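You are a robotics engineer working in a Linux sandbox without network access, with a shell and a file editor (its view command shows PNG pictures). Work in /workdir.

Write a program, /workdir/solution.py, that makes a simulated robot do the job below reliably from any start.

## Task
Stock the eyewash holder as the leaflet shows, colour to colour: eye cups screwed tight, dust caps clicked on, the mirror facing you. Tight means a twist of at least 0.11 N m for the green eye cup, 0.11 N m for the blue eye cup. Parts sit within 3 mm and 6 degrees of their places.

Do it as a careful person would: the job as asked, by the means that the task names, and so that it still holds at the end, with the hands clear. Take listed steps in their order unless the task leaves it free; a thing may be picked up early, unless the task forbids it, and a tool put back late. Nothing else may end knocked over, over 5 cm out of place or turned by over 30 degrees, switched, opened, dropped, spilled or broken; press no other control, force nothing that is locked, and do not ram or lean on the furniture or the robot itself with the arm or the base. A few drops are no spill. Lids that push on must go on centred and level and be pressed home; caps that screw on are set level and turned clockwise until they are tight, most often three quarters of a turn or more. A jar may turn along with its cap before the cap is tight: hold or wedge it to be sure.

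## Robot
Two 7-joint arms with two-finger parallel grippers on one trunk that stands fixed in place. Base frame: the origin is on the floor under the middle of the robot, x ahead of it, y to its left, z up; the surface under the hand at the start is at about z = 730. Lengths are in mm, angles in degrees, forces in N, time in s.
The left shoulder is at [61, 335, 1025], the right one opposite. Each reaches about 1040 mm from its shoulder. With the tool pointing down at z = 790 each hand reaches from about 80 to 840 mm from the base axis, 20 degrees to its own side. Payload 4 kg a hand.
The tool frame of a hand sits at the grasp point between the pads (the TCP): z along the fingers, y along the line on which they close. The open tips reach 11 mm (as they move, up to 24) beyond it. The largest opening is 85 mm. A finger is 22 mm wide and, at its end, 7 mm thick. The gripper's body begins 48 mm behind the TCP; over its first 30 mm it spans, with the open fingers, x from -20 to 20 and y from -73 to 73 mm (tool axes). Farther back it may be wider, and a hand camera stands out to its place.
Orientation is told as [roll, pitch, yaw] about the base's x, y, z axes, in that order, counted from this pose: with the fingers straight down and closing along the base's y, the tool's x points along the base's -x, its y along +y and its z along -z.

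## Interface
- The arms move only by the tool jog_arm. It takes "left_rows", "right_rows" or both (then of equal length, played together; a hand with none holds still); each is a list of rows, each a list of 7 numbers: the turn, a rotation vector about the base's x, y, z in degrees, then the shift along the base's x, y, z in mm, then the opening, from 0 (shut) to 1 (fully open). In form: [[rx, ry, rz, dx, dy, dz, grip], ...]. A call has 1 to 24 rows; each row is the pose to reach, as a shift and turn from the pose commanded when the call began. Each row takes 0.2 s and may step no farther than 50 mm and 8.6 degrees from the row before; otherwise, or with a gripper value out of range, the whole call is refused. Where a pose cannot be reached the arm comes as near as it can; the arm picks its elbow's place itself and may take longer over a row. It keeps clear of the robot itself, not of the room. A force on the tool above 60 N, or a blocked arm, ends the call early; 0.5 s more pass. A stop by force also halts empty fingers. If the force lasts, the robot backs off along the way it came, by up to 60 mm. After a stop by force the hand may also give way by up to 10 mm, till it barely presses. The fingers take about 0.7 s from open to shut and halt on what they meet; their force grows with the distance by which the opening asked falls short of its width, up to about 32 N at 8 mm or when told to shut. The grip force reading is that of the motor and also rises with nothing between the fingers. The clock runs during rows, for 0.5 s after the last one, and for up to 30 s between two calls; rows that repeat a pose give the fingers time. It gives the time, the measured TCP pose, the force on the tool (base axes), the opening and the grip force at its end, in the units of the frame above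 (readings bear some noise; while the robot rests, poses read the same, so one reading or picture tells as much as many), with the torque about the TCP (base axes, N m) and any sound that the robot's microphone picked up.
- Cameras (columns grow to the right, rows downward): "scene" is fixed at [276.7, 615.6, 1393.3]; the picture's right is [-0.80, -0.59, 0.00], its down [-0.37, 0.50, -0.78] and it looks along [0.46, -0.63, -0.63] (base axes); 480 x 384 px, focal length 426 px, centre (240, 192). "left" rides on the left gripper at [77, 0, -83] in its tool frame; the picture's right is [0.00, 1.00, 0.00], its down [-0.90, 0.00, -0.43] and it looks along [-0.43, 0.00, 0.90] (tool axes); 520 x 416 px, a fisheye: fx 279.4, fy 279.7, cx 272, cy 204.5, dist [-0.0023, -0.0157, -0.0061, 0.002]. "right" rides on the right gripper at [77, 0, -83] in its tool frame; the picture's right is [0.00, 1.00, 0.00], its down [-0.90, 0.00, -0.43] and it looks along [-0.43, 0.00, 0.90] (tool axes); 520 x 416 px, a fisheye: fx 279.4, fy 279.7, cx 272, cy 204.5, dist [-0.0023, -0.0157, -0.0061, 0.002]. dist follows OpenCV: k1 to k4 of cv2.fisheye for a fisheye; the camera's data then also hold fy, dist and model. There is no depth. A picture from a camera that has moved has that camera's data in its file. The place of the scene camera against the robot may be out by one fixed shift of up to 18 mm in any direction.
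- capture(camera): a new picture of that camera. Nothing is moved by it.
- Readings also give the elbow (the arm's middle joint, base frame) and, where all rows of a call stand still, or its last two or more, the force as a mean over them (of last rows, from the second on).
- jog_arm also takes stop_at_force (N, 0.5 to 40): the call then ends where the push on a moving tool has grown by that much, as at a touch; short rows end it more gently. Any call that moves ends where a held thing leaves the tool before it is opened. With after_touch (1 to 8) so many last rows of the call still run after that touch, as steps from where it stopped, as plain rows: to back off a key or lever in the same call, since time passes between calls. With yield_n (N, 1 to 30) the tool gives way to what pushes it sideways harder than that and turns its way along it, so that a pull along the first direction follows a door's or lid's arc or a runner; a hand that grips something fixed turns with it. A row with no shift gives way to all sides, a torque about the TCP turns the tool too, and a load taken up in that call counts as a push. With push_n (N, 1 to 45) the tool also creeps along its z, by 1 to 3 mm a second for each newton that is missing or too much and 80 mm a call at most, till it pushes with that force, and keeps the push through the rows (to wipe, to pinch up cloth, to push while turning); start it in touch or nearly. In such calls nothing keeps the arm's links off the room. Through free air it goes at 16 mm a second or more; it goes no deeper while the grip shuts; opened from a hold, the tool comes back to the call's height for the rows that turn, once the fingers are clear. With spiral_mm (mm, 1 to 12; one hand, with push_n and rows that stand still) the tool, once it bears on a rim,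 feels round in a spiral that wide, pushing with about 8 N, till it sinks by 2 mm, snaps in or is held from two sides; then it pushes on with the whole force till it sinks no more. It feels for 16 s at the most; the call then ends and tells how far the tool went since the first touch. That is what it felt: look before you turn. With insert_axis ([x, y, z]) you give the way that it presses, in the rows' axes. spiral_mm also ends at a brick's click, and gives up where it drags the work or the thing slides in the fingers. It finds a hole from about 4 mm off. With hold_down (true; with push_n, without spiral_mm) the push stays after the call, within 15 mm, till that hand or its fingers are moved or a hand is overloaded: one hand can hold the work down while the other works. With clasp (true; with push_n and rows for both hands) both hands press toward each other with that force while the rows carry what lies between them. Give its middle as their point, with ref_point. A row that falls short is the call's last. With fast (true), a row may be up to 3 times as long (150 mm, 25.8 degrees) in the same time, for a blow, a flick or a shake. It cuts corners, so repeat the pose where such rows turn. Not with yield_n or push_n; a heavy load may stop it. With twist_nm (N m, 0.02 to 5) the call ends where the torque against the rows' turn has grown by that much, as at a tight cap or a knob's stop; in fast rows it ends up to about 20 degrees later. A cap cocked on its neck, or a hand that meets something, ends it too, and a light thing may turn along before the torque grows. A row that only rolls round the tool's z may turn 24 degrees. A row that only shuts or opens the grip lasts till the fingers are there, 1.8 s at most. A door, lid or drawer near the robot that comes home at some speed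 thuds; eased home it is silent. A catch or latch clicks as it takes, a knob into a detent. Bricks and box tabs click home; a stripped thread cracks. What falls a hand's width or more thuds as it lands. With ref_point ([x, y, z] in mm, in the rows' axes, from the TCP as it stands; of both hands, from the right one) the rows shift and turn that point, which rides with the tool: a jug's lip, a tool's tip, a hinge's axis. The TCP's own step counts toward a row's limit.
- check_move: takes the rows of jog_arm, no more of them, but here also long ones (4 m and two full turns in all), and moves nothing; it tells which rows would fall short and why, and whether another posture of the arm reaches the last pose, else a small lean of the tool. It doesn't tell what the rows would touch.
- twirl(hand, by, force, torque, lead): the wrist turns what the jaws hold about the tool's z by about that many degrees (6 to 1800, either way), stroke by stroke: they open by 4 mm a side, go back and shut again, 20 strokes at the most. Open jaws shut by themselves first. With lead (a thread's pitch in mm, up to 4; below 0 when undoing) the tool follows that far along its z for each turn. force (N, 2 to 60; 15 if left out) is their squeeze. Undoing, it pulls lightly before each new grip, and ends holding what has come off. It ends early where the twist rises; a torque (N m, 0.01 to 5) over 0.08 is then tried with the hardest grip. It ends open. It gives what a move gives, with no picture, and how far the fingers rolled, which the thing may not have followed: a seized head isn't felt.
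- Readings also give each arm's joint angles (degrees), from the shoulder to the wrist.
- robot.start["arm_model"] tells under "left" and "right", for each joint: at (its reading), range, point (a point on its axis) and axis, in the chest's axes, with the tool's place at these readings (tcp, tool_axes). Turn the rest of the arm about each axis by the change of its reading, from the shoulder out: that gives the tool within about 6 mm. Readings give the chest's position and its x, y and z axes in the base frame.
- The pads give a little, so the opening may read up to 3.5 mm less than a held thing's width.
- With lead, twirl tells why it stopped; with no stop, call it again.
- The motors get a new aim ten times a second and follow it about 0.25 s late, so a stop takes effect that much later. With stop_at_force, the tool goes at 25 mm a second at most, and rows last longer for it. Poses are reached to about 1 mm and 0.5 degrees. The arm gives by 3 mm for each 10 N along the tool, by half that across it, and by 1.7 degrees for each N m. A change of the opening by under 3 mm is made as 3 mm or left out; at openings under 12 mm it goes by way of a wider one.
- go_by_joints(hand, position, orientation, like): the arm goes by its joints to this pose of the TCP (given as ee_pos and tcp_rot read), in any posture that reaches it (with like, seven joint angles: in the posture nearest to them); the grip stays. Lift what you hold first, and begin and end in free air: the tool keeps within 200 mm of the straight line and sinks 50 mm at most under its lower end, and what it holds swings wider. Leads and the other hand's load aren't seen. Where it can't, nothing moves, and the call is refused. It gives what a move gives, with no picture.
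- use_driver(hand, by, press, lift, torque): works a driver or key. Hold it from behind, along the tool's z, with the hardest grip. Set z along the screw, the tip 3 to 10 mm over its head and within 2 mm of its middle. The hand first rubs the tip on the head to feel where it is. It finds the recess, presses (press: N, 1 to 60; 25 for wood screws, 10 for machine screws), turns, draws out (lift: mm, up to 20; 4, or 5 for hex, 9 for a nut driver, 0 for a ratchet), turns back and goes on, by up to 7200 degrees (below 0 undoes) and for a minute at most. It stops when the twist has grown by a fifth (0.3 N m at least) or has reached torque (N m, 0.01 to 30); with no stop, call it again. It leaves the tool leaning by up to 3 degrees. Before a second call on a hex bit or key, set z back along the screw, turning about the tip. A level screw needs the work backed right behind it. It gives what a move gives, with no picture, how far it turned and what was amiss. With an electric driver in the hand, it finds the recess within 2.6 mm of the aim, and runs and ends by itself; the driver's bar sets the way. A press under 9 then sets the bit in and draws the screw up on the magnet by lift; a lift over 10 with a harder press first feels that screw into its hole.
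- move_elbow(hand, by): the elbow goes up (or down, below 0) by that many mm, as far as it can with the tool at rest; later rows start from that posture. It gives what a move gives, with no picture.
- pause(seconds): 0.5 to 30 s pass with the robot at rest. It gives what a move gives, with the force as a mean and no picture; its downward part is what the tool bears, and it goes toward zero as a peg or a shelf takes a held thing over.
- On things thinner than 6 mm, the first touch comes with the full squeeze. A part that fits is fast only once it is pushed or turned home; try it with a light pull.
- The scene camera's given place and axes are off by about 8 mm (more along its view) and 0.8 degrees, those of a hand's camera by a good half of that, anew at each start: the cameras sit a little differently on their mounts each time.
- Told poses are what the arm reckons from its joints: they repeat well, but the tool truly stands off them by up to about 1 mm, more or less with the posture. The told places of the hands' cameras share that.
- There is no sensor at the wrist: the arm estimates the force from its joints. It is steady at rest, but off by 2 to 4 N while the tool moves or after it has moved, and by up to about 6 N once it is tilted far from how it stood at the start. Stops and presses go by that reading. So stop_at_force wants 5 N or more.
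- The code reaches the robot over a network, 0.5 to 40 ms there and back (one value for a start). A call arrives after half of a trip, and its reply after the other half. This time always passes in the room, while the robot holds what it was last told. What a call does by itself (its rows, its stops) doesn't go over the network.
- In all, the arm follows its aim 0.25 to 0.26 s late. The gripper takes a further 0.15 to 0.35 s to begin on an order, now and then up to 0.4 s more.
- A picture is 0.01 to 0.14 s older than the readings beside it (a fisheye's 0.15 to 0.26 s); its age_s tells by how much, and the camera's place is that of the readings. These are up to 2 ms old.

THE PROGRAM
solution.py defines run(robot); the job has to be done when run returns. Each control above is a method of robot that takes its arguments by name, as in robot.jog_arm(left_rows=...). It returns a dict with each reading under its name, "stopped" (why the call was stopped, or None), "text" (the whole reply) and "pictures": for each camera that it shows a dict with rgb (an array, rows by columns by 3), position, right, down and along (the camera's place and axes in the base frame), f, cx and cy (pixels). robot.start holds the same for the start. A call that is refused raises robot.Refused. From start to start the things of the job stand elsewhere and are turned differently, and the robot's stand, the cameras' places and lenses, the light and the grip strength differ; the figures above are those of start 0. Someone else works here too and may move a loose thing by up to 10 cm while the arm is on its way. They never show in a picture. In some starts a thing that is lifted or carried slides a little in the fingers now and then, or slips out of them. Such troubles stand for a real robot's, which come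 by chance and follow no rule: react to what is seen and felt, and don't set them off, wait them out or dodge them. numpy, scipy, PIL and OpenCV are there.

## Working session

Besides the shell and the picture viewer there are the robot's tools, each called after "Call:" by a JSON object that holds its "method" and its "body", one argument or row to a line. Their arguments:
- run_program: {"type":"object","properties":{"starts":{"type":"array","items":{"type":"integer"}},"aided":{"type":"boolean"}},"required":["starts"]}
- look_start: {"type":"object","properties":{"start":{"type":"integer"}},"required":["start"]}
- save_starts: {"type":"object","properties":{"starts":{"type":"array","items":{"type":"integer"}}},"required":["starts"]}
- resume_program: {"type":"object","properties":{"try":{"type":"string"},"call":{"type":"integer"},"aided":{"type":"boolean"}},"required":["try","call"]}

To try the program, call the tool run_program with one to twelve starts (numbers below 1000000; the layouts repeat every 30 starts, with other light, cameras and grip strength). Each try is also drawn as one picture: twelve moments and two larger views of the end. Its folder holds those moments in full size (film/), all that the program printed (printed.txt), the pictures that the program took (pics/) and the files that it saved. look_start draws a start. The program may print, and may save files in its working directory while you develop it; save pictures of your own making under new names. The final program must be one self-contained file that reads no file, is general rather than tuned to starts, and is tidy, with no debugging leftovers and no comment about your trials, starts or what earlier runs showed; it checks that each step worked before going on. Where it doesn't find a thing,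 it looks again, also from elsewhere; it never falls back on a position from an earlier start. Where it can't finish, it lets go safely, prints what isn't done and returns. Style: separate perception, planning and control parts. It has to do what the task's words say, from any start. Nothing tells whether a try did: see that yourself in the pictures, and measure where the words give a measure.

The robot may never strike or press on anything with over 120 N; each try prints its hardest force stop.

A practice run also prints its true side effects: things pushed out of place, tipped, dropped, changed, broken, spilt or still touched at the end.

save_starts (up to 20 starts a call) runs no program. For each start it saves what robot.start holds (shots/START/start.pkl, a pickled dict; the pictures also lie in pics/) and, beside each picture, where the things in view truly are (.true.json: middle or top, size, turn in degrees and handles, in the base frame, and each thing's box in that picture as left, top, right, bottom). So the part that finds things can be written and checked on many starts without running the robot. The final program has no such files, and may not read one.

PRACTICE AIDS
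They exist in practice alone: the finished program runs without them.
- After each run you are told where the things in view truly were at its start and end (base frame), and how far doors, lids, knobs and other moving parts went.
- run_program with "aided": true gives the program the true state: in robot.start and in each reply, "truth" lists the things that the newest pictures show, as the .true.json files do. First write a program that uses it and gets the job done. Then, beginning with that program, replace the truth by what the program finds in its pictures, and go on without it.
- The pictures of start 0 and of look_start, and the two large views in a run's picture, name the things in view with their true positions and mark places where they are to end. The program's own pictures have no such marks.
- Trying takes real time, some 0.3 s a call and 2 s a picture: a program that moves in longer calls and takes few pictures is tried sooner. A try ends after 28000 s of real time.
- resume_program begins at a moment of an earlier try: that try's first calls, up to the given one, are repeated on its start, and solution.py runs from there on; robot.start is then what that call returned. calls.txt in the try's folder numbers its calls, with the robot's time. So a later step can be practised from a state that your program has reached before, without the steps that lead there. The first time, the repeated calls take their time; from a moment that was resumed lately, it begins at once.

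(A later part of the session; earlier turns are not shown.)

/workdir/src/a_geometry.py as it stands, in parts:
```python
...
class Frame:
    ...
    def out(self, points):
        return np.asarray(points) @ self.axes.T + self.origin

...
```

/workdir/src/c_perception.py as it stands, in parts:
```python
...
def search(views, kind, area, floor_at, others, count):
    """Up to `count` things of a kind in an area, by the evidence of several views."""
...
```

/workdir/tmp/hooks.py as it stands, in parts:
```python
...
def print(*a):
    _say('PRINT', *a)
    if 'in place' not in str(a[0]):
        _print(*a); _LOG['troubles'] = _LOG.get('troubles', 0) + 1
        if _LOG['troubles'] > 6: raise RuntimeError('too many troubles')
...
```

```bash
cd /workdir; cat > tmp/slides.py <<'EOF'
import sys,re,glob,numpy as np
for d in sorted(glob.glob(f'/workdir/runs/{sys.argv[1]}*')):
    ref=None;out=[];n=0
    for l in open(d+'/log.txt'):
        if 'choose' in l: ref=None
        m=re.search(r'v(\d+)\]   TRUE (.*) off\(tool\) \[(.*)\] dz (\S+) tilt (\S+) w (\S+)',l)
        if m:
            o=np.array(m[3].split(),float)
            if ref is None: ref=o;n+=1;w0=m[6]
            elif np.linalg.norm(o-ref)>1.8 or float(m[5])>1: out.append(f'  v{m[1]} {m[2]} {(o-ref).round(1)} dz {m[4]} tilt {m[5]} w {w0}>{m[6]}')
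    print(d[-11:],n,'carries');print('\n'.join(out))
EOF
python tmp/slides.py 021; grep -h "CALL" runs/021_*/log.txt | sed 's/^\[[^]]*\]//' | sort | uniq -c | cut -c1-200
```

```text
/021_start0 14 carries
  v29 blue eyewash bottle [ 75.5  13.6 151.9] dz -131.8 tilt 0 w 34.3>34.3
  v30 blue eyewash bottle [ 76.7  11.5 122.3] dz -102.2 tilt 0 w 34.3>34.3
  v40 blue eyewash bottle [125.6  29.1 185.1] dz -133.1 tilt 0 w 34.3>34.3
  v41 blue eyewash bottle [126.9  27.3 154.7] dz -102.7 tilt 0 w 34.3>34.3
  v52 blue eyewash bottle [ 60.8 -26.6 187. ] dz -155.7 tilt 0 w 42.0>42.0
  v53 blue eyewash bottle [ 61.1 -25.7 157.3] dz -126.0 tilt 0 w 42.0>42.0
  v59 mirror [ 0.3  2.  -0.3] dz 0.4 tilt 1 w 5.9>5.9
/021_start1 18 carries
  v32 blue eyewash bottle [ 65.1 -45.5 153.4] dz -133.5 tilt 0 w 35.6>35.6
  v33 blue eyewash bottle [ 63.8 -44.8 123.4] dz -103.5 tilt 0 w 35.6>35.6
  v44 blue eyewash bottle [ 63.2 -26.1 186.8] dz -155.7 tilt 0 w 42.0>42.0
  v45 blue eyewash bottle [ 61.6 -25.7 157. ] dz -125.9 tilt 0 w 42.0>42.0
  v60 yellow pod [-0.8  0.5  1.2] dz -1.5 tilt 2 w 17.6>17.6
021_start16 20 carries
  v29 blue eyewash bottle [ 50.2 -58.4 152.6] dz -132.7 tilt 0 w 34.6>34.6
  v30 blue eyewash bottle [ 49.2 -58.5 122.5] dz -102.6 tilt 0 w 34.6>34.6
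  v41 blue eyewash bottle [ 60.2 -25.9 186.9] dz -155.3 tilt 0 w 42.1>42.1
  v42 blue eyewash bottle [ 60.  -26.3 156.8] dz -125.2 tilt 0 w 42.1>42.1
/021_start2 19 carries
  v40 blue eyewash bottle [ 73.1 -28.6 153. ] dz -133.1 tilt 0 w 34.3>34.3
  v41 blue eyewash bottle [ 72.4 -27.1 122.6] dz -102.7 tilt 0 w 34.3>34.3
  v52 blue eyewash bottle [ 66.8   8.2 186.7] dz -155.1 tilt 0 w 42.1>42.1
  v53 blue eyewash bottle [ 66.5   9.9 157. ] dz -125.4 tilt 0 w 42.1>42.1
021_start21 13 carries
  v45 green eye cup [-1.3 -0.3 -0.2] dz 0.1 tilt 2 w 34.5>34.5
  v50 blue eyewash bottle [ 32.1 -70.  153.6] dz -133.5 tilt 0 w 35.7>35.7
  v51 blue eyewash bottle [ 32.5 -69.5 123.5] dz -103.4 tilt 0 w 35.7>35.7
  v62 blue eyewash bottle [-41.2 -52.6 187.6] dz -156.0 tilt 0 w 41.7>41.7
  v63 blue eyewash bottle [-41.2 -52.3 157.5] dz -125.9 tilt 0 w 41.7>41.7
021_start28 15 carries
  v66 mirror [0.2 1.9 0.4] dz -0.4 tilt 0 w 6.1>6.1
  v67 mirror [0.  1.8 0.3] dz -0.4 tilt 0 w 6.1>6.1
  v78 yellow pod [-0.8 -0.1  2.4] dz -2.7 tilt 0 w 17.7>17.7
  v79 yellow pod [-0.5  0.6  1.7] dz -1.9 tilt 0 w 17.7>17.7
/021_start4 12 carries
  v29 blue eyewash bottle [ 64.4 -44.6 152.8] dz -132.7 tilt 0 w 35.7>35.7
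  v30 blue eyewash bottle [ 62.7 -44.1 122.9] dz -102.8 tilt 0 w 35.7>35.7
  v41 blue eyewash bottle [-39.2 -52.7 187.2] dz -155.6 tilt 0 w 42.0>42.0
  v42 blue eyewash bottle [-40.3 -52.9 157.2] dz -125.6 tilt 0 w 42.0>42.0
  v48 mirror [ 0.4 -2.2  0.5] dz -0.5 tilt 1 w 6.1>6.1
/021_start5 13 carries
  v37 blue eyewash bottle [ 49.6 -60.3 152.6] dz -132.4 tilt 0 w 34.4>34.4
  v38 blue eyewash bottle [ 49.9 -59.5 122.7] dz -102.5 tilt 0 w 34.4>34.4
  v49 blue eyewash bottle [ 63.3 -28.4 186.8] dz -155.4 tilt 0 w 41.9>41.9
  v50 blue eyewash bottle [ 60.5 -27.1 156.8] dz -125.4 tilt 0 w 41.9>41.9
      2  CALL jog_arm None crack
     15  CALL jog_arm None snap
      1  CALL twirl it has come off its thread and is still held None
     15  CALL twirl the twist at the wrist rose to the torque asked for None
```

```bash
cd /workdir && for s in 4 1; do grep -B8 -m1 "fell short" runs/021_start$s/log.txt | cut -c1-200; done; grep -B14 -A3 -m1 "screw tight" runs/021_start0/log.txt | cut -c1-200; grep -h "screw (" runs/021_*/log.txt; tail -12 runs/021_start4/calls.txt | cut -c1-260
```

```text
[408 t=648 v74]   follow pink pod True score 0.65 sight 1.00 [637.2 338.5 734. ] d [-1.4  0.7] yaw -82.2
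[408 t=648 v74]   follow pink pod True score 0.52 sight 1.00 [642.2 289.3 734. ] d [-2.1  1.4] yaw -82.2
[408 t=648 v74]   follow eye pad pack True score 0.82 sight 1.00 [697.8 324.8 734. ] d [-0.7  0.8] yaw -82.2
[408 t=648 v74]   follow pink pod True score 0.70 sight 1.00 [594.9 282.6 734. ] d [-0.3  1.4] yaw -82.2
[410 t=652 v74]   feel left False target [590.1 280.6 805.8] at [590.5 280.5 805.5] F [0.3, -0.3, 0.0]
[415 t=656 v75]   bring miss [ 0.2 -0.1] cmd-meas [ 0.  -0.1  0.4]
[416 t=657 v75]   grip left 0 -> 17.7
[418 t=658 v76]   TRUE pink pod off(tool) [ 0.2 -0.2  0.2] dz -0.1 tilt 0 w 17.7
[420 t=663 v76] PRINT pink pod 1: the left arm fell short.
[497 t=762 v85] choose pink pod [545.3 367.4 734. ] Transfer(hand='left', pitch=18, take=105, put=105, cost=np.float64(5.401076245577345))
[500 t=766 v86]   follow pink pod True score 0.58 sight 1.00 [545.5 417.3 734. ] d [0.1 0. ] yaw -88.0
[500 t=766 v86]   follow eye pad pack True score 0.66 sight 1.00 [603.8 397.1 734. ] d [-0.2 -0.5] yaw -88.1
[500 t=766 v86]   follow pink pod True score 0.59 sight 1.00 [547.3 367.5 734. ] d [2.1 0.1] yaw -88.0
[502 t=770 v86]   feel left False target [543.7 366.4 805.6] at [542.9 366.6 805.6] F [2.1, -1.0, 1.2]
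[508 t=775 v87]   bring miss [0.3 0.3] cmd-meas [ 0.2  0.4 -0.2]
[509 t=776 v87]   grip left 0 -> 17.6
[511 t=778 v88]   TRUE pink pod off(tool) [-0.5 -0.2 -0.2] dz -0.0 tilt 0 w 17.6
[513 t=782 v88] PRINT pink pod 2: the left arm fell short.
[162 t=295 v29]   follow blue bottle True score 0.43 sight 0.84 [ 596.2 -121.9  738. ] d [0.2 0.1] yaw -90.6
[165 t=298 v30]   TRUE blue eyewash bottle off(tool) [  0.3  -1.2 102.2] dz -102.2 tilt 0 w 34.3
[165 t=298 v30]   inhand score 0.50 sight 0.80 foot [-0.9 -0.  -0.1] pads [ 0.1 -0.  -0.1] swing -1.4
[165 t=298 v30]   follow holder True score 0.51 sight 0.77 [580.  -10.2 730. ] d [-0.  -0.1] yaw -90.6
[165 t=298 v30]   follow blue bottle True score 0.48 sight 0.77 [ 596.2 -122.1  738. ] d [ 0. -0.] yaw -90.6
[170 t=303 v30]   bring miss [-0.  -0.6] cmd-meas [-0.9  0.9  0.7]
[171 t=304 v30]   feel right True target [ 595.7 -120.3  893.7] at [ 597.1 -121.2  899.8] F [1.0, -1.2, 3.9]
[175 t=316 v30]   grip left 0 -> 48.8
[176 t=390 v30]   screw (682.0, False) [ 595.2 -123.4  894.6]
[177 t=463 v30] CALL twirl it has come off its thread and is still held None
[177 t=463 v30]   screw (772.0, False) [ 597.1 -123.   906.4]
[178 t=464 v30]   grip right 0 -> 34.3
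[179 t=466 v30]   feel right False target [ 597.1 -123.   931.4] at [ 596.8 -122.6  932.2] F [-0.1, -0.5, 0.6]
[180 t=467 v30]   grip left 70 -> 70.0
[181 t=468 v30] PRINT blue eye cup: it does not screw tight.
[185 t=480 v30]   feel right True target [ 722.7 -120.4  754.7] at [ 723.2 -120.2  771.3] F [0.8, 0.1, 2.5]
[186 t=481 v30]   grip right 48 -> 47.5
[188 t=486 v30] PRINT Clearing the right hand: the right arm fell short.
[131 t=253 v24]   screw (702.0, True) [598.3 103.  893.5]
[176 t=390 v30]   screw (682.0, False) [ 595.2 -123.4  894.6]
[177 t=463 v30]   screw (772.0, False) [ 597.1 -123.   906.4]
[239 t=616 v41]   screw (682.0, True) [ 594.9 -123.4  895.2]
[154 t=274 v27]   screw (702.0, True) [597.5 132.  894.6]
[199 t=405 v33]   screw (723.0, True) [598.9 -92.7 896.6]
[123 t=246 v24]   screw (702.0, True) [598.1 110.4 893. ]
[164 t=373 v30]   screw (711.0, True) [ 601.8 -112.6  897.3]
[162 t=295 v35]   screw (692.0, True) [618.2 133.8 895.7]
[206 t=426 v41]   screw (711.0, True) [619.5 -88.2 894.2]
[222 t=360 v45]   screw (702.0, True) [597.9 129.4 894.5]
[267 t=488 v51]   screw (711.0, True) [597.3 -93.  894.8]
[260 t=420 v53]   screw (702.0, True) [597.1 -17.3 894.9]
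[133 t=250 v24]   screw (692.0, True) [597.9  95.7 896.2]
[175 t=366 v30]   screw (682.0, True) [ 599.7 -126.1  896.6]
[156 t=279 v32]   screw (702.0, True) [597.2 116.3 894.9]
[200 t=398 v38]   screw (682.0, True) [ 597.1 -107.2  894.1]
413 654.1 s jog_arm
414 655.0 s jog_arm
415 655.9 s jog_arm
416 657.0 s jog_arm
417 658.0 s pause
418 658.0 s capture
419 659.1 s jog_arm
420 662.6 s jog_arm
421 663.4 s jog_arm
422 664.3 s jog_arm
423 665.1 s jog_arm
424 666.0 s jog_arm
```

```bash
cd /workdir && cat > tmp/moved.py <<'EOF'
import sys,re,glob,numpy as np
for d in sorted(glob.glob(f'/workdir/runs/{sys.argv[1]}*')):
    for l in open(d+'/log.txt'):
        m=re.search(r'follow .* d \[(.*)\] yaw',l)
        if m and np.linalg.norm(np.array(m[1].split(),float))>9: print(d[-7:],l.strip()[:150])
EOF
python tmp/moved.py 021; grep -B9 -A3 "closed on 0" runs/021_start5/log.txt | cut -c1-170
cat > solution.py <<'EOF'
def run(robot):
    print(robot.start["text"])
    for rows in ([[0,0,0,0,0,-10,0]], [[0,0,0,0,0,10,0]], [[0,0,0,0,-10,0,0]], [[0,0,0,10,0,0,0]]):
        print(robot.check_move(left_rows=rows)["text"])
EOF
```

```text
_start1 [24 t=50 v6]   follow holder True score 0.01 sight 0.90 [540.4  48.6 730. ] d [-55.1  29.1] yaw 38.2
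_start1 [108 t=161 v21]   follow mirror True score 0.47 sight 1.00 [659.4 392.1 734. ] d [  0.4 -11.6] yaw -88.4
_start1 [299 t=522 v47]   follow mirror True score 0.59 sight 1.00 [659.7 403.1 734. ] d [ 0.3 11. ] yaw -88.6
[95 t=145 v19] choose green eye cup [599.7 252.4 734. ] Transfer(hand='left', pitch=0, take=75, put=75, cost=4.274672375987272)
[99 t=150 v20]   follow mirror True score 0.49 sight 1.00 [680.  355.7 734. ] d [ 0.1 -0.9] yaw -89.7
[99 t=150 v20]   follow eye pad pack True score 0.82 sight 1.00 [625.4 350.8 734. ] d [-0.2 -0.3] yaw -89.4
[99 t=150 v20]   follow green dust cap True score 0.60 sight 1.00 [526.3 256.6 734. ] d [-0.4 -0. ] yaw -89.6
[99 t=150 v20]   follow green eye cup True score 0.53 sight 1.00 [600.  253.1 734. ] d [0.2 0.7] yaw -89.6
[101 t=154 v20]   feel left False target [600.  253.1 774.2] at [599.6 253.  773.6] F [0.0, 1.1, 1.9]
[103 t=155 v21]   bring miss [ 0.3 -0. ] cmd-meas [ 0.3 -0.   0.3]
[104 t=156 v21]   grip left 0 -> 0.0
[105 t=158 v21]   grip left 54 -> 54.1
[106 t=159 v21] PRINT green eye cup: the fingers closed on 0 mm instead of 36.
[125 t=179 v27] survey [('holder', [579.0, 5.0], -90, 1.0), ('green bottle', [596.0, 117.0], -90, 1.0), ('blue bottle', [597.0, -107.0], -90, 1.0), ('mirror', [680.0, 356
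[125 t=179 v27] choose green eye cup [665.6 267.3 734. ] Transfer(hand='left', pitch=0, take=30, put=75, cost=4.224587159426624)
[128 t=185 v28]   follow eye pad pack True score 0.76 sight 1.00 [626.3 350.4 734. ] d [ 0.9 -0.4] yaw -89.4
```

Call:
{"method": "resume_program", "body": {
  "try": "runs/021_start4",
  "call": 420
}}

```text
start 4: the program ran to its end; ended at 663 s after 4 calls; force stops 0; side effects: eye pink pod0 is still touched; picture: runs/022_start4/film.png
truly, at the start (base frame, mm): eyewash holder middle [672.0, -47.0, 786.0], turned -15.0 degrees; green eyewash bottle middle [831.0, 181.0, 795.0], turned 132.0 degrees; pink pod middle [595.0, 283.0, 775.0], turned -82.0 degrees; pink pod middle [588.0, 332.0, 775.0], turned -82.0 degrees; pink pod middle [644.0, 290.0, 775.0], turned -82.0 degrees; pink pod middle [637.0, 339.0, 775.0], turned -82.0 degrees; eye pad pack middle [698.0, 325.0, 765.0], turned -82.0 degrees; blue eyewash bottle middle [729.0, -253.0, 799.0], turned 113.0 degrees; yellow pod middle [547.0, -309.0, 775.0], turned -98.0 degrees; yellow pod middle [540.0, -359.0, 775.0], turned -98.0 degrees; yellow pod middle [597.0, -316.0, 775.0], turned -98.0 degrees; yellow pod middle [589.0, -366.0, 775.0], turned -98.0 degrees; eye pad pack middle [650.0, -353.0, 765.0], turned -98.0 degrees; mirror middle [756.0, 338.0, 793.0], turned -82.0 degrees; green eye cup middle [685.0, 225.0, 755.0], turned -82.0 degrees; green dust cap middle [612.0, 219.0, 743.0], turned -82.0 degrees
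truly, at the end (base frame, mm): eyewash holder middle [583.0, -15.0, 786.0], turned -90.0 degrees; green eyewash bottle middle [598.0, 96.0, 803.0], turned 148.0 degrees; pink pod middle [540.0, 53.0, 975.0], turned -89.0 degrees; pink pod middle [588.0, 332.0, 775.0], turned -82.0 degrees; pink pod middle [644.0, 290.0, 775.0], turned -82.0 degrees; pink pod middle [637.0, 339.0, 775.0], turned -82.0 degrees; eye pad pack middle [698.0, 325.0, 765.0], turned -82.0 degrees; blue eyewash bottle middle [600.0, -127.0, 803.0], turned 121.0 degrees; yellow pod middle [576.0, -69.0, 779.0], turned -90.0 degrees; yellow pod middle [576.0, -33.0, 779.0], turned -90.0 degrees; yellow pod middle [577.0, 3.0, 779.0], turned -90.0 degrees; yellow pod middle [576.0, 39.0, 779.0], turned -90.0 degrees; eye pad pack middle [650.0, -353.0, 765.0], turned -98.0 degrees; mirror middle [627.0, -15.0, 797.0], turned -90.0 degrees; green eye cup middle [598.0, 96.0, 875.0], turned -71.0 degrees; green dust cap middle [598.0, 96.0, 896.0], turned -47.0 degrees
time: 662.6
left_ee_pos: [534.8, 51.3, 1004.9]
left_tcp_rot: [-0.1, 24.9, -164.5]
left_force: [-0.9, -2.5, -1.0]
left_wrist_torque: [0.13, -0.23, 0.08]
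left_grip_width: 17.7
left_grip_force: 27.7
left_joint angles: [71.9, 84.7, 137.3, 88.3, 93.4, -112.4, -175.6]
left_elbow: [206.1, -63.2, 1058.9]
left hand out of reach, approached as far as the arm can: row 12 (row 12: joint 7 at its end (1 is at the shoulder); short by 15.0 mm and 0.0 degrees)
right_ee_pos: [518.7, -330.4, 1050.2]
right_tcp_rot: [0.2, 15.2, -179.7]
right_force: [-0.6, -0.9, 0.2]
right_wrist_torque: [0.06, 0.11, 0.26]
right_grip_width: 26.7
right_grip_force: 0.1
right_joint angles: [-14.6, 11.4, -17.6, 95.6, 4.9, 58.4, -4.0]
right_elbow: [137.0, -355.9, 1437.9]
left joints allow a turn about the tool's z of: [350.0, 0.0]
chest position: [0.1, -0.0, 1024.9]
chest axes: [[1.0, 0.0, 0.0], [0.0, 1.0, 0.0], [0.0, 0.0, 1.0]]
every row is in reach
every row is in reach
left hand would fall short: row 1 (row 1: joint 6, 7 at its end (1 is at the shoulder); short by 9.0 mm and 0.0 degrees; another posture of the arm reaches the last pose)
every row is in reach
```

```bash
cd /workdir; wc -l src/*; cat src/a_geometry.py src/b_models.py
```

```text
  178 src/a_geometry.py
  296 src/b_models.py
  498 src/c_perception.py
  333 src/d_planning.py
  169 src/e_control.py
  330 src/f_job.py
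 1804 total
"""Stock an eyewash holder with two arms.

The holder is first turned to face the robot.  Then, in the leaflet's order, come the bottles,
the eye cups, the dust caps, the mirror, the yellow pods, the pink pods and the eye pad packs.

Parts of this file: geometry, models, perception, planning, control, and the job itself.
Lengths are in mm, angles in degrees, forces in N.
"""
import itertools
import math
from collections import Counter
from contextlib import suppress
from dataclasses import dataclass, field, replace
from functools import cached_property, lru_cache

import cv2
import numpy as np
from scipy.optimize import least_squares
from scipy.spatial.transform import Rotation

# ======================================================================================
# Geometry
# ======================================================================================

TABLE = 730.0
UP = np.array([0.0, 0.0, 1.0])
FINGERS_DOWN = np.diag([-1.0, 1.0, -1.0])
SIDE = {"left": 1, "right": -1}


class Trouble(Exception):
    """A step did not work out."""


def vec(*values):
    return np.array(values, float)


def unit(v):
    return v / (np.linalg.norm(v, axis=-1, keepdims=True) + 1e-12)


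def wrap(angle, period=360.0):
    return (angle + period / 2) % period - period / 2


def ramp(values, zero, one):
    return np.clip((values - zero) / (one - zero), 0, 1)


def about_z(angle):
    c, s = math.cos(math.radians(angle)), math.sin(math.radians(angle))
    return np.array([[c, -s, 0], [s, c, 0], [0, 0, 1.0]])


def about_y(angle):
    c, s = math.cos(math.radians(angle)), math.sin(math.radians(angle))
    return np.array([[c, 0, s], [0, 1.0, 0], [-s, 0, c]])


def turned_by(vector):
    return cv2.Rodrigues(np.radians(np.asarray(vector, float)))[0]


def turn_vector(matrix):
    return Rotation.from_matrix(matrix).as_rotvec(degrees=True)


@dataclass(frozen=True, eq=False)
class Frame:
    """A place with its axes (the columns of `axes`)."""
    origin: np.ndarray
    axes: np.ndarray

    @staticmethod
    def upright(x, y, z, yaw=0.0):
        return Frame(vec(x, y, z), about_z(yaw))

    def __matmul__(self, other):
        return Frame(self.out(other.origin), self.axes @ other.axes)

    def inverse(self):
        return Frame(-self.origin @ self.axes, self.axes.T)

    def out(self, points):
        return np.asarray(points) @ self.axes.T + self.origin

    def into(self, points):
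        return (np.asarray(points) - self.origin) @ self.axes

    def shifted(self, shift):
        return Frame(self.origin + shift, self.axes)

    @property
    def yaw(self):
        return math.degrees(math.atan2(self.axes[1, 0], self.axes[0, 0]))

    @property
    def tilt(self):
        return math.degrees(math.acos(min(1.0, self.axes[2, 2])))


@dataclass(frozen=True, eq=False)
class Pose:
    """A pose of a hand.  The fingers lean by `pitch` from straight down toward `heading`.

    With `spin` 0 the camera is on the upper, leading side; with +-180 it is underneath.
    """
    position: np.ndarray
    heading: float = 0.0
    pitch: float = 0.0
    spin: float = 0.0

    @property
    def axes(self):
        return about_z(self.heading) @ about_y(-self.pitch) @ about_z(180 + self.spin) @ FINGERS_DOWN

    @property
    def frame(self):
        return Frame(self.position, self.axes)

    def at(self, position):
        return replace(self, position=np.array(position, float))

    def shifted(self, shift):
        return self.at(self.position + shift)

    def raised(self, height):
        return self.shifted(UP * height)

    def backed(self, distance):
        return self.shifted(-self.axes[:, 2] * distance)

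    def toward(self, other, share):
        def mix(a, b):
            return a + (b - a) * share
        return Pose(mix(self.position, other.position), mix(self.heading, other.heading),
                    mix(self.pitch, other.pitch), mix(self.spin, other.spin))

    def gap(self, other):
        """Distance and (at most) the angle on the way to another pose."""
        angle = math.hypot(abs(other.heading - self.heading) + abs(other.spin - self.spin),
                           other.pitch - self.pitch)
        return float(np.linalg.norm(other.position - self.position)), angle


UPPER_ARM, FOREARM, WRIST_TO_TCP = 420.8, 314.4, 309.5


def shoulder(hand):
    return vec(60, 330 * SIDE[hand], 1025)


def arm_joints(hand, pose, swivel=20.0):
    """Joint angles for a pose with the elbow up and a little out, or None if out of reach."""
    side, axes = SIDE[hand], pose.axes
    to_wrist = pose.position - WRIST_TO_TCP * axes[:, 2] - shoulder(hand)
    span = np.linalg.norm(to_wrist)
    if not UPPER_ARM - FOREARM < span < UPPER_ARM + FOREARM:
        return None
    along = to_wrist / span
    above = unit(UP - along[2] * along)
    outward = np.cross(above, along) * side
    foot = (UPPER_ARM ** 2 - FOREARM ** 2 + span ** 2) / (2 * span)
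    lift = math.cos(math.radians(swivel)) * above + math.sin(math.radians(swivel)) * outward
    elbow = along * foot + math.sqrt(UPPER_ARM ** 2 - foot ** 2) * lift
    upper, fore = elbow / UPPER_ARM, (to_wrist - elbow) / FOREARM
    hinge = unit(np.cross(upper, fore))
    at_elbow = np.column_stack([np.cross(hinge, upper), hinge, upper])
    bend = math.degrees(math.acos(upper @ fore))
    at_wrist = (at_elbow @ about_y(bend)).T @ axes @ about_z(180)
    angles = np.r_[_zyz(at_elbow), bend, _zyz(at_wrist)]
    return angles * [-side, 1, side, 1, side, 1, side]


def _zyz(m):
    return np.degrees([math.atan2(m[1, 2], m[0, 2]), math.acos(np.clip(m[2, 2], -1, 1)),
                       math.atan2(m[2, 1], -m[2, 0])])


# ======================================================================================
# Models: the shapes of the parts, of the holder and of the gripper
# ======================================================================================

class Solid:
    """A convex body between two polygons, perhaps with a bore right through it."""

    def __init__(self, bottom, top, colour=None, bore=None, traced=True):
        self.bottom, self.top, self.colour, self.bore, self.traced = bottom, top, colour, bore, traced
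        corners = np.vstack([bottom, top])
        self.low, self.high = corners.min(0), corners.max(0)
        ahead = np.roll(bottom, -1, 0) - bottom
        normals = unit(np.vstack([np.cross(ahead, top - bottom), np.cross(ahead[0], ahead[1]),
                                  np.cross(ahead[0], ahead[1])]))
        anchors = np.vstack([bottom, bottom[0], top[0]])
        self.normals = normals * np.sign(((anchors - corners.mean(0)) * normals).sum(1))[:, None]
        self.offsets = (self.normals * anchors).sum(1)

    def distance(self, points):
        """Distance to the body (a little short of it off a corner), below 0 inside."""
        outside = (points @ self.normals.T - self.offsets).max(-1)
        if self.bore is None:
            return outside
        return np.maximum(outside, -(points @ self.bore.normals[:-2].T - self.bore.offsets[:-2]).max(-1))

    def entry(self, eye, rays):
        """How far each ray goes before it meets the body, and the normal of the face it meets."""
        enter, leave, face_in, _ = _span(self.normals, self.offsets, eye, rays)
        normal = self.normals[face_in]
        if self.bore is not None:
            bore_in, bore_out, _, face_out = _span(self.bore.normals[:-2], self.bore.offsets[:-2], eye, rays)
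            through = (bore_in < enter) & (enter < bore_out)
            enter = np.where(through, bore_out, enter)
            normal = np.where(through[:, None], -self.bore.normals[face_out], normal)
        return np.where((enter < leave) & (enter > 0), enter, np.inf), normal

    def edges(self, eye):
        """Both ends of every edge that could show from the eye."""
        facing = self.normals[:-2] @ eye > self.offsets[:-2]
        shows = (facing != np.roll(facing, 1)) | (len(facing) == 4)
        rims = [self.bottom, self.top] + ([self.bore.bottom, self.bore.top] if self.bore else [])
        return (np.vstack(rims + [self.bottom[shows]]),
                np.vstack([np.roll(rim, -1, 0) for rim in rims] + [self.top[shows]]))

    def skin(self, spacing):
        """Points all over the outside, with their normals."""
        def steps(length):
            return np.linspace(0, 1, max(2, math.ceil(length / spacing) + 1))
        points, normals = [], []
        count = len(self.bottom)
        girth = np.linalg.norm(self.top[1] - self.top[0])
        for i in range(0, count, 1 if count == 4 else max(1, min(4, int(spacing / girth)))):
            j = (i + 1) % count
            for across in steps(np.linalg.norm(self.top[j] - self.top[i]))[:-1]:
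                a = self.bottom[i] + across * (self.bottom[j] - self.bottom[i])
                b = self.top[i] + across * (self.top[j] - self.top[i])
                rows = [(a, b, i)]
                for rim, end, face in ((self.bottom, a, -2), (self.top, b, -1)):
                    inner = rim.mean(0) if self.bore is None else (
                        self.bore.bottom if face == -2 else self.bore.top)[i] + end - rim[i]
                    rows.append((end + 0.25 * (inner - end), end + 0.75 * (inner - end), face))
                for start, end, face in rows:
                    line = start + np.outer(steps(np.linalg.norm(end - start)), end - start)
                    points.append(line)
                    normals.append(np.tile(self.normals[face], (len(line), 1)))
        return np.vstack(points), np.vstack(normals)


def _span(normals, offsets, eye, rays):
    """Where rays enter and leave the space inside some planes, and through which of them."""
    rate = rays @ normals.T
    reach = (offsets - normals @ eye) / np.where(np.abs(rate) < 1e-9, 1e-9, rate)
    going_in = np.where(rate <= -1e-9, reach, -np.inf)
    going_out = np.where(rate > -1e-9, reach, np.inf)
    return going_in.max(1), going_out.min(1), going_in.argmax(1), going_out.argmin(1)


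def _circle(x, y, z, radius):
    angles = np.linspace(0, 2 * np.pi, 32, endpoint=False)
    return vec(x, y, z) + radius * 1.003 * np.column_stack([np.cos(angles), np.sin(angles), 0 * angles])


def _oblong(x, y, z):
    return np.array([[x[0], y[0], z], [x[1], y[0], z], [x[1], y[1], z], [x[0], y[1], z]], float)


def drum(z, radius, colour=None, at=(0, 0), bore=None, traced=True):
    """An upright cylinder, or a cone if two radii are given."""
    lower, upper = np.broadcast_to(radius, 2)
    hole = bore and drum(z, bore, at=at)
    return Solid(_circle(*at, z[0], lower), _circle(*at, z[1], upper), colour, hole, traced)


def block(x, y, z, colour=None, wall=None, traced=True):
    x, y = sorted(x), sorted(y)
    hole = wall and block((x[0] + wall, x[1] - wall), (y[0] + wall, y[1] - wall), z)
    return Solid(_oblong(x, y, z[0]), _oblong(x, y, z[1]), colour, hole, traced)


def link(start, end, half_thickness, half_width):
    """A bar between two points of the y-z plane."""
    start, end = vec(0, *start), vec(0, *end)
    along = unit(end - start)
    across = np.cross(along, vec(1, 0, 0)) * half_thickness
    section = np.array([vec(i * half_width, 0, 0) + j * across for i, j in ((-1, -1), (1, -1), (1, 1), (-1, 1))])
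    overhang = along * half_thickness * 0.7
    return Solid(start - overhang + section, end + overhang + section)


class Shape:
    """A rigid thing made of solids."""

    def __init__(self, solids):
        self.solids = solids
        self.low = np.min([s.low for s in solids], 0)
        self.high = np.max([s.high for s in solids], 0)
        self.middle = (self.low + self.high) / 2
        self.radius = np.linalg.norm(self.high - self.low) / 2

    def distance(self, points, limit):
        """The least distance of some points to the shape, at most `limit`."""
        points = points[np.all((points > self.low - limit) & (points < self.high + limit), 1)]
        for solid in self.solids if len(points) else ():
            margin = max(limit, 0.0)
            near = points[np.all((points > solid.low - margin) & (points < solid.high + margin), 1)]
            if len(near):
                limit = min(limit, float(solid.distance(near).min()))
        return limit

    def cast(self, eye, rays):
        """For each ray: the distance to the first hit, the solid that is hit, and the normal there."""
        depths, normals = zip(*(solid.entry(eye, rays) for solid in self.solids))
        first, each = np.argmin(depths, 0), np.arange(len(rays))
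        return np.array(depths)[first, each], first, np.array(normals)[first, each]

    @lru_cache(maxsize=None)
    def skin(self, spacing):
        """Points on the outside with their normals and the numbers of their solids."""
        points, normals = zip(*(solid.skin(spacing) for solid in self.solids))
        owner = np.repeat(np.arange(len(points)), [len(p) for p in points])
        points, normals = np.vstack(points), np.vstack(normals)
        bare = np.min([solid.distance(points + 0.3 * normals) for solid in self.solids], 0) > 0
        return points[bare], normals[bare], owner[bare]


class Kind(Shape):
    """A sort of thing.  Its frame sits in the middle of its foot, with x along its length.

    `period` is the turn after which it looks the same (0 for round things).  `key` tells how to
    spot it: patches, each with its colour, height, length, width and place along y.
    `creased` marks light things, whose upper faces stand out against their own sides.
    `stand` is the height of the collar or posts that hold it upright on its tray.
    """

    def __init__(self, name, solids, key, period=0, creased=False, stand=0.0):
        super().__init__(solids)
        self.name, self.key, self.period, self.creased, self.stand = name, key, period, creased, stand
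        self.height = self.high[2]


def bottle_kind(colour):
    return Kind(f"{colour} bottle", [
        drum((0, 62), 26, "white"), drum((62, 95), 26, colour), drum((95, 102), 26, "white"),
        drum((102, 115), (26, 13), "white"), drum((115, 130), 12, "white")],
        [("bright", 112, 44, 44, 0)], creased=True)


def cup_kind(colour):
    return Kind(f"{colour} eye cup", [
        drum((0, 19), 16, colour, bore=12.5), drum((19, 34), (13, 17.8), colour, bore=(9, 15.5)),
        drum((34, 42), 17.8, colour, bore=15.8)], [(colour, 28, 32, 32, 0)])


def cap_kind(colour):
    return Kind(f"{colour} dust cap", [
        drum((0, 15), 20.7, f"pale {colour}"), drum((15, 19), (20.7, 15.5), f"pale {colour}")],
        [(f"pale {colour}", 12, 38, 38, 0)])


def pod_kind(colour):
    pale = f"pale {colour}"
    return Kind(f"{colour} pod", [
        drum((0, 35), 9, pale), drum((35, 59), 9, colour), drum((59, 63), 9, pale), drum((63, 71), (9, 4), pale),
        block((-6, 6), (-1.5, 1.5), (71, 82), colour)], [(colour, 58, 18, 18, 0)], stand=14)


BOTTLES = {colour: bottle_kind(colour) for colour in ("green", "blue")}
CUPS = {colour: cup_kind(colour) for colour in ("green", "blue")}
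CAPS = {colour: cap_kind(colour) for colour in ("green", "blue")}
PODS = {colour: pod_kind(colour) for colour in ("yellow", "pink")}
PACK = Kind("eye pad pack", [block((-24, 24), (-11, 11), (0, 62), "white")],
            [("bright", 62, 48, 22, 0)], period=180, creased=True)
MIRROR = Kind("mirror", [block((-35, 35), (-3, 3), (0, 118), "white")],
              [("bright", 118, 70, 6, 0)], period=180, creased=True, stand=25)

TRAY_FLOOR = 4.0
TRAY = Kind("tray", [
    block((-102, 102), (-122, 122), (0, TRAY_FLOOR), "white", traced=False),
    block((-104, 104), (-124, 124), (TRAY_FLOOR, 13), "white", wall=4)], [("white", 10, 208, 248, 0)], period=180)

HOLDER_FLOOR = 8.0
WELLS = {"green": (-112, 17), "blue": (112, 17)}
SOCKETS = {colour: [(x, y) for x in (-54, 54, -18, 18)] for colour, y in (("yellow", -5), ("pink", -45))}
POCKETS = [(-112, -45), (112, -45)]
RAILS = (0, 45)
PLATE = (57.5, 64.3)
SOCKET_RIM, WELL_RIM, POCKET_RIM, RAIL_RIM = 29.4, 46.1, 31.0, 70.0


def holder_kind():
    solids = [block((-149.6, 149.6), (-65, 65), (0, 7.5), "green"), block((-149, 149), PLATE, (7.5, 111), "green")]
    for colour, places in SOCKETS.items():
        for at in places:
            solids += [drum((7.5, 27.4), 13.1, "green", at, bore=9.55, traced=False),
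                       drum((27.4, SOCKET_RIM), 13.27, colour, at, bore=9.45)]
    for colour, at in WELLS.items():
        solids += [drum((7.5, 43), 30.9, "green", at, bore=27.1, traced=False),
                   drum((43, WELL_RIM), 31.1, colour, at, bore=27)]
    for x, y in POCKETS:
        solids.append(block((x - 27.9, x + 27.9), (y - 15, y + 15), (7.5, POCKET_RIM), "green", wall=3))
    for side in (-1, 1):
        solids.append(block((side * 30, side * 41), (38, 52), (7.5, RAIL_RIM), "green", traced=False))
    rows = [(colour, SOCKET_RIM, 134, 26, places[0][1]) for colour, places in SOCKETS.items()]
    return Kind("holder", solids, rows, period=360)


HOLDER = holder_kind()

FULL_OPENING, FINGER_WIDTH = 85.0, 22.0
CAMERA_IN_TOOL, CAMERA_AXIS = vec(77, 0, -83), vec(-0.43, 0, 0.903)

# Straight edges on one side of the fully open gripper, in the tool frame: pad, links and palm.
GRIPPER_EDGES = np.array([
    [(11, 43.87, 5), (11, 43.8, -26)], [(11, 48.92, 5), (11, 48.97, -26)], [(11, 44.8, -26.5), (11, 48.1, -26.54)],
    [(7, 42.46, 10.85), (-7, 42.44, 10.82)], [(-10.88, 42.5, 6), (-10.91, 42.45, -25)],
    [(12.4, 72.67, -43.1), (12.2, 70.91, -58.11)], [(7, 66.11, -33.1), (6.93, 61.56, -31.36)],
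    [(9.81, 14.98, -48.25), (9.76, 8.38, -48.23)], [(9.83, 5.86, -48.81), (9.62, 1.56, -49.86)]])


def fingertip(opening):
    """How far the fingertips reach beyond the TCP."""
    return math.sqrt(57.5 ** 2 - (opening / 2 - 5.7) ** 2) - 33


@lru_cache(maxsize=None)
def gripper(opening):
    """The hand in its tool frame, at an opening in whole mm."""
    tip, half = fingertip(opening), opening / 2
    swing = math.radians(45.8 * (1 - opening / 85))
    solids = [block((-15, 15), (-25, 25), (-66, -48)), block((-20, 20), (-42, 42), (-100, -66)),
              drum((-150, -100), 39), drum((-300, -150), 44), block((62, 104), (-16, 16), (-114, -81)),
              block((39, 64), (-6, 6), (-126, -102)), block((40, 86), (-46, 46), (-170, -145)),
              block((-55, -32), (-16, 16), (-120, -82))]
    for side in (-1, 1):
        knuckle, heel = (side * (half + 7.5), tip - 44.5), (side * (half + 25.5), tip - 51)
        crank = (side * (30.6 + 31.5 * math.cos(swing) + 4.1 * math.sin(swing)),
                 -83.5 + 31.5 * math.sin(swing) - 4.1 * math.cos(swing))
        solids += [block((-11, 11), (side * half, side * (half + 7.5)), (tip - 39, tip)),
                   link((side * 13.2, -77.5), knuckle, 6.3, 19.5), link(knuckle, heel, 6, 13.5),
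                   link(heel, crank, 6, 13.5), link(crank, (side * 30.6, -83.5), 7, 8)]
    return Shape(solids)


@dataclass(eq=False)
class Thing:
    """A shape at a place.  From a picture it also has a score and the share of it that was in sight."""
    kind: Shape
    frame: Frame
    score: float = 1.0
    in_sight: float = 1.0

    @property
    def merit(self):
        return self.score * float(ramp(self.in_sight, 0.1, 0.6))

    def apart(self, other):
        return float(np.linalg.norm((self.frame.origin - other.frame.origin)[:2]))

    @property
    def middle(self):
        return self.frame.out(self.kind.middle)

    @property
    def top(self):
        return self.middle[2] + np.abs(self.frame.axes[2]) @ (self.kind.high - self.kind.middle)

    def depth(self, eye, rays):
        """How far rays from an eye go before they meet the thing."""
        depth = np.full(len(rays), np.inf)
        to_middle = self.middle - eye
        near = to_middle @ to_middle - (rays @ to_middle) ** 2 < self.kind.radius ** 2
        if near.any():
            depth[near] = self.kind.cast(self.frame.into(eye), rays[near] @ self.frame.axes)[0]
        return depth
```

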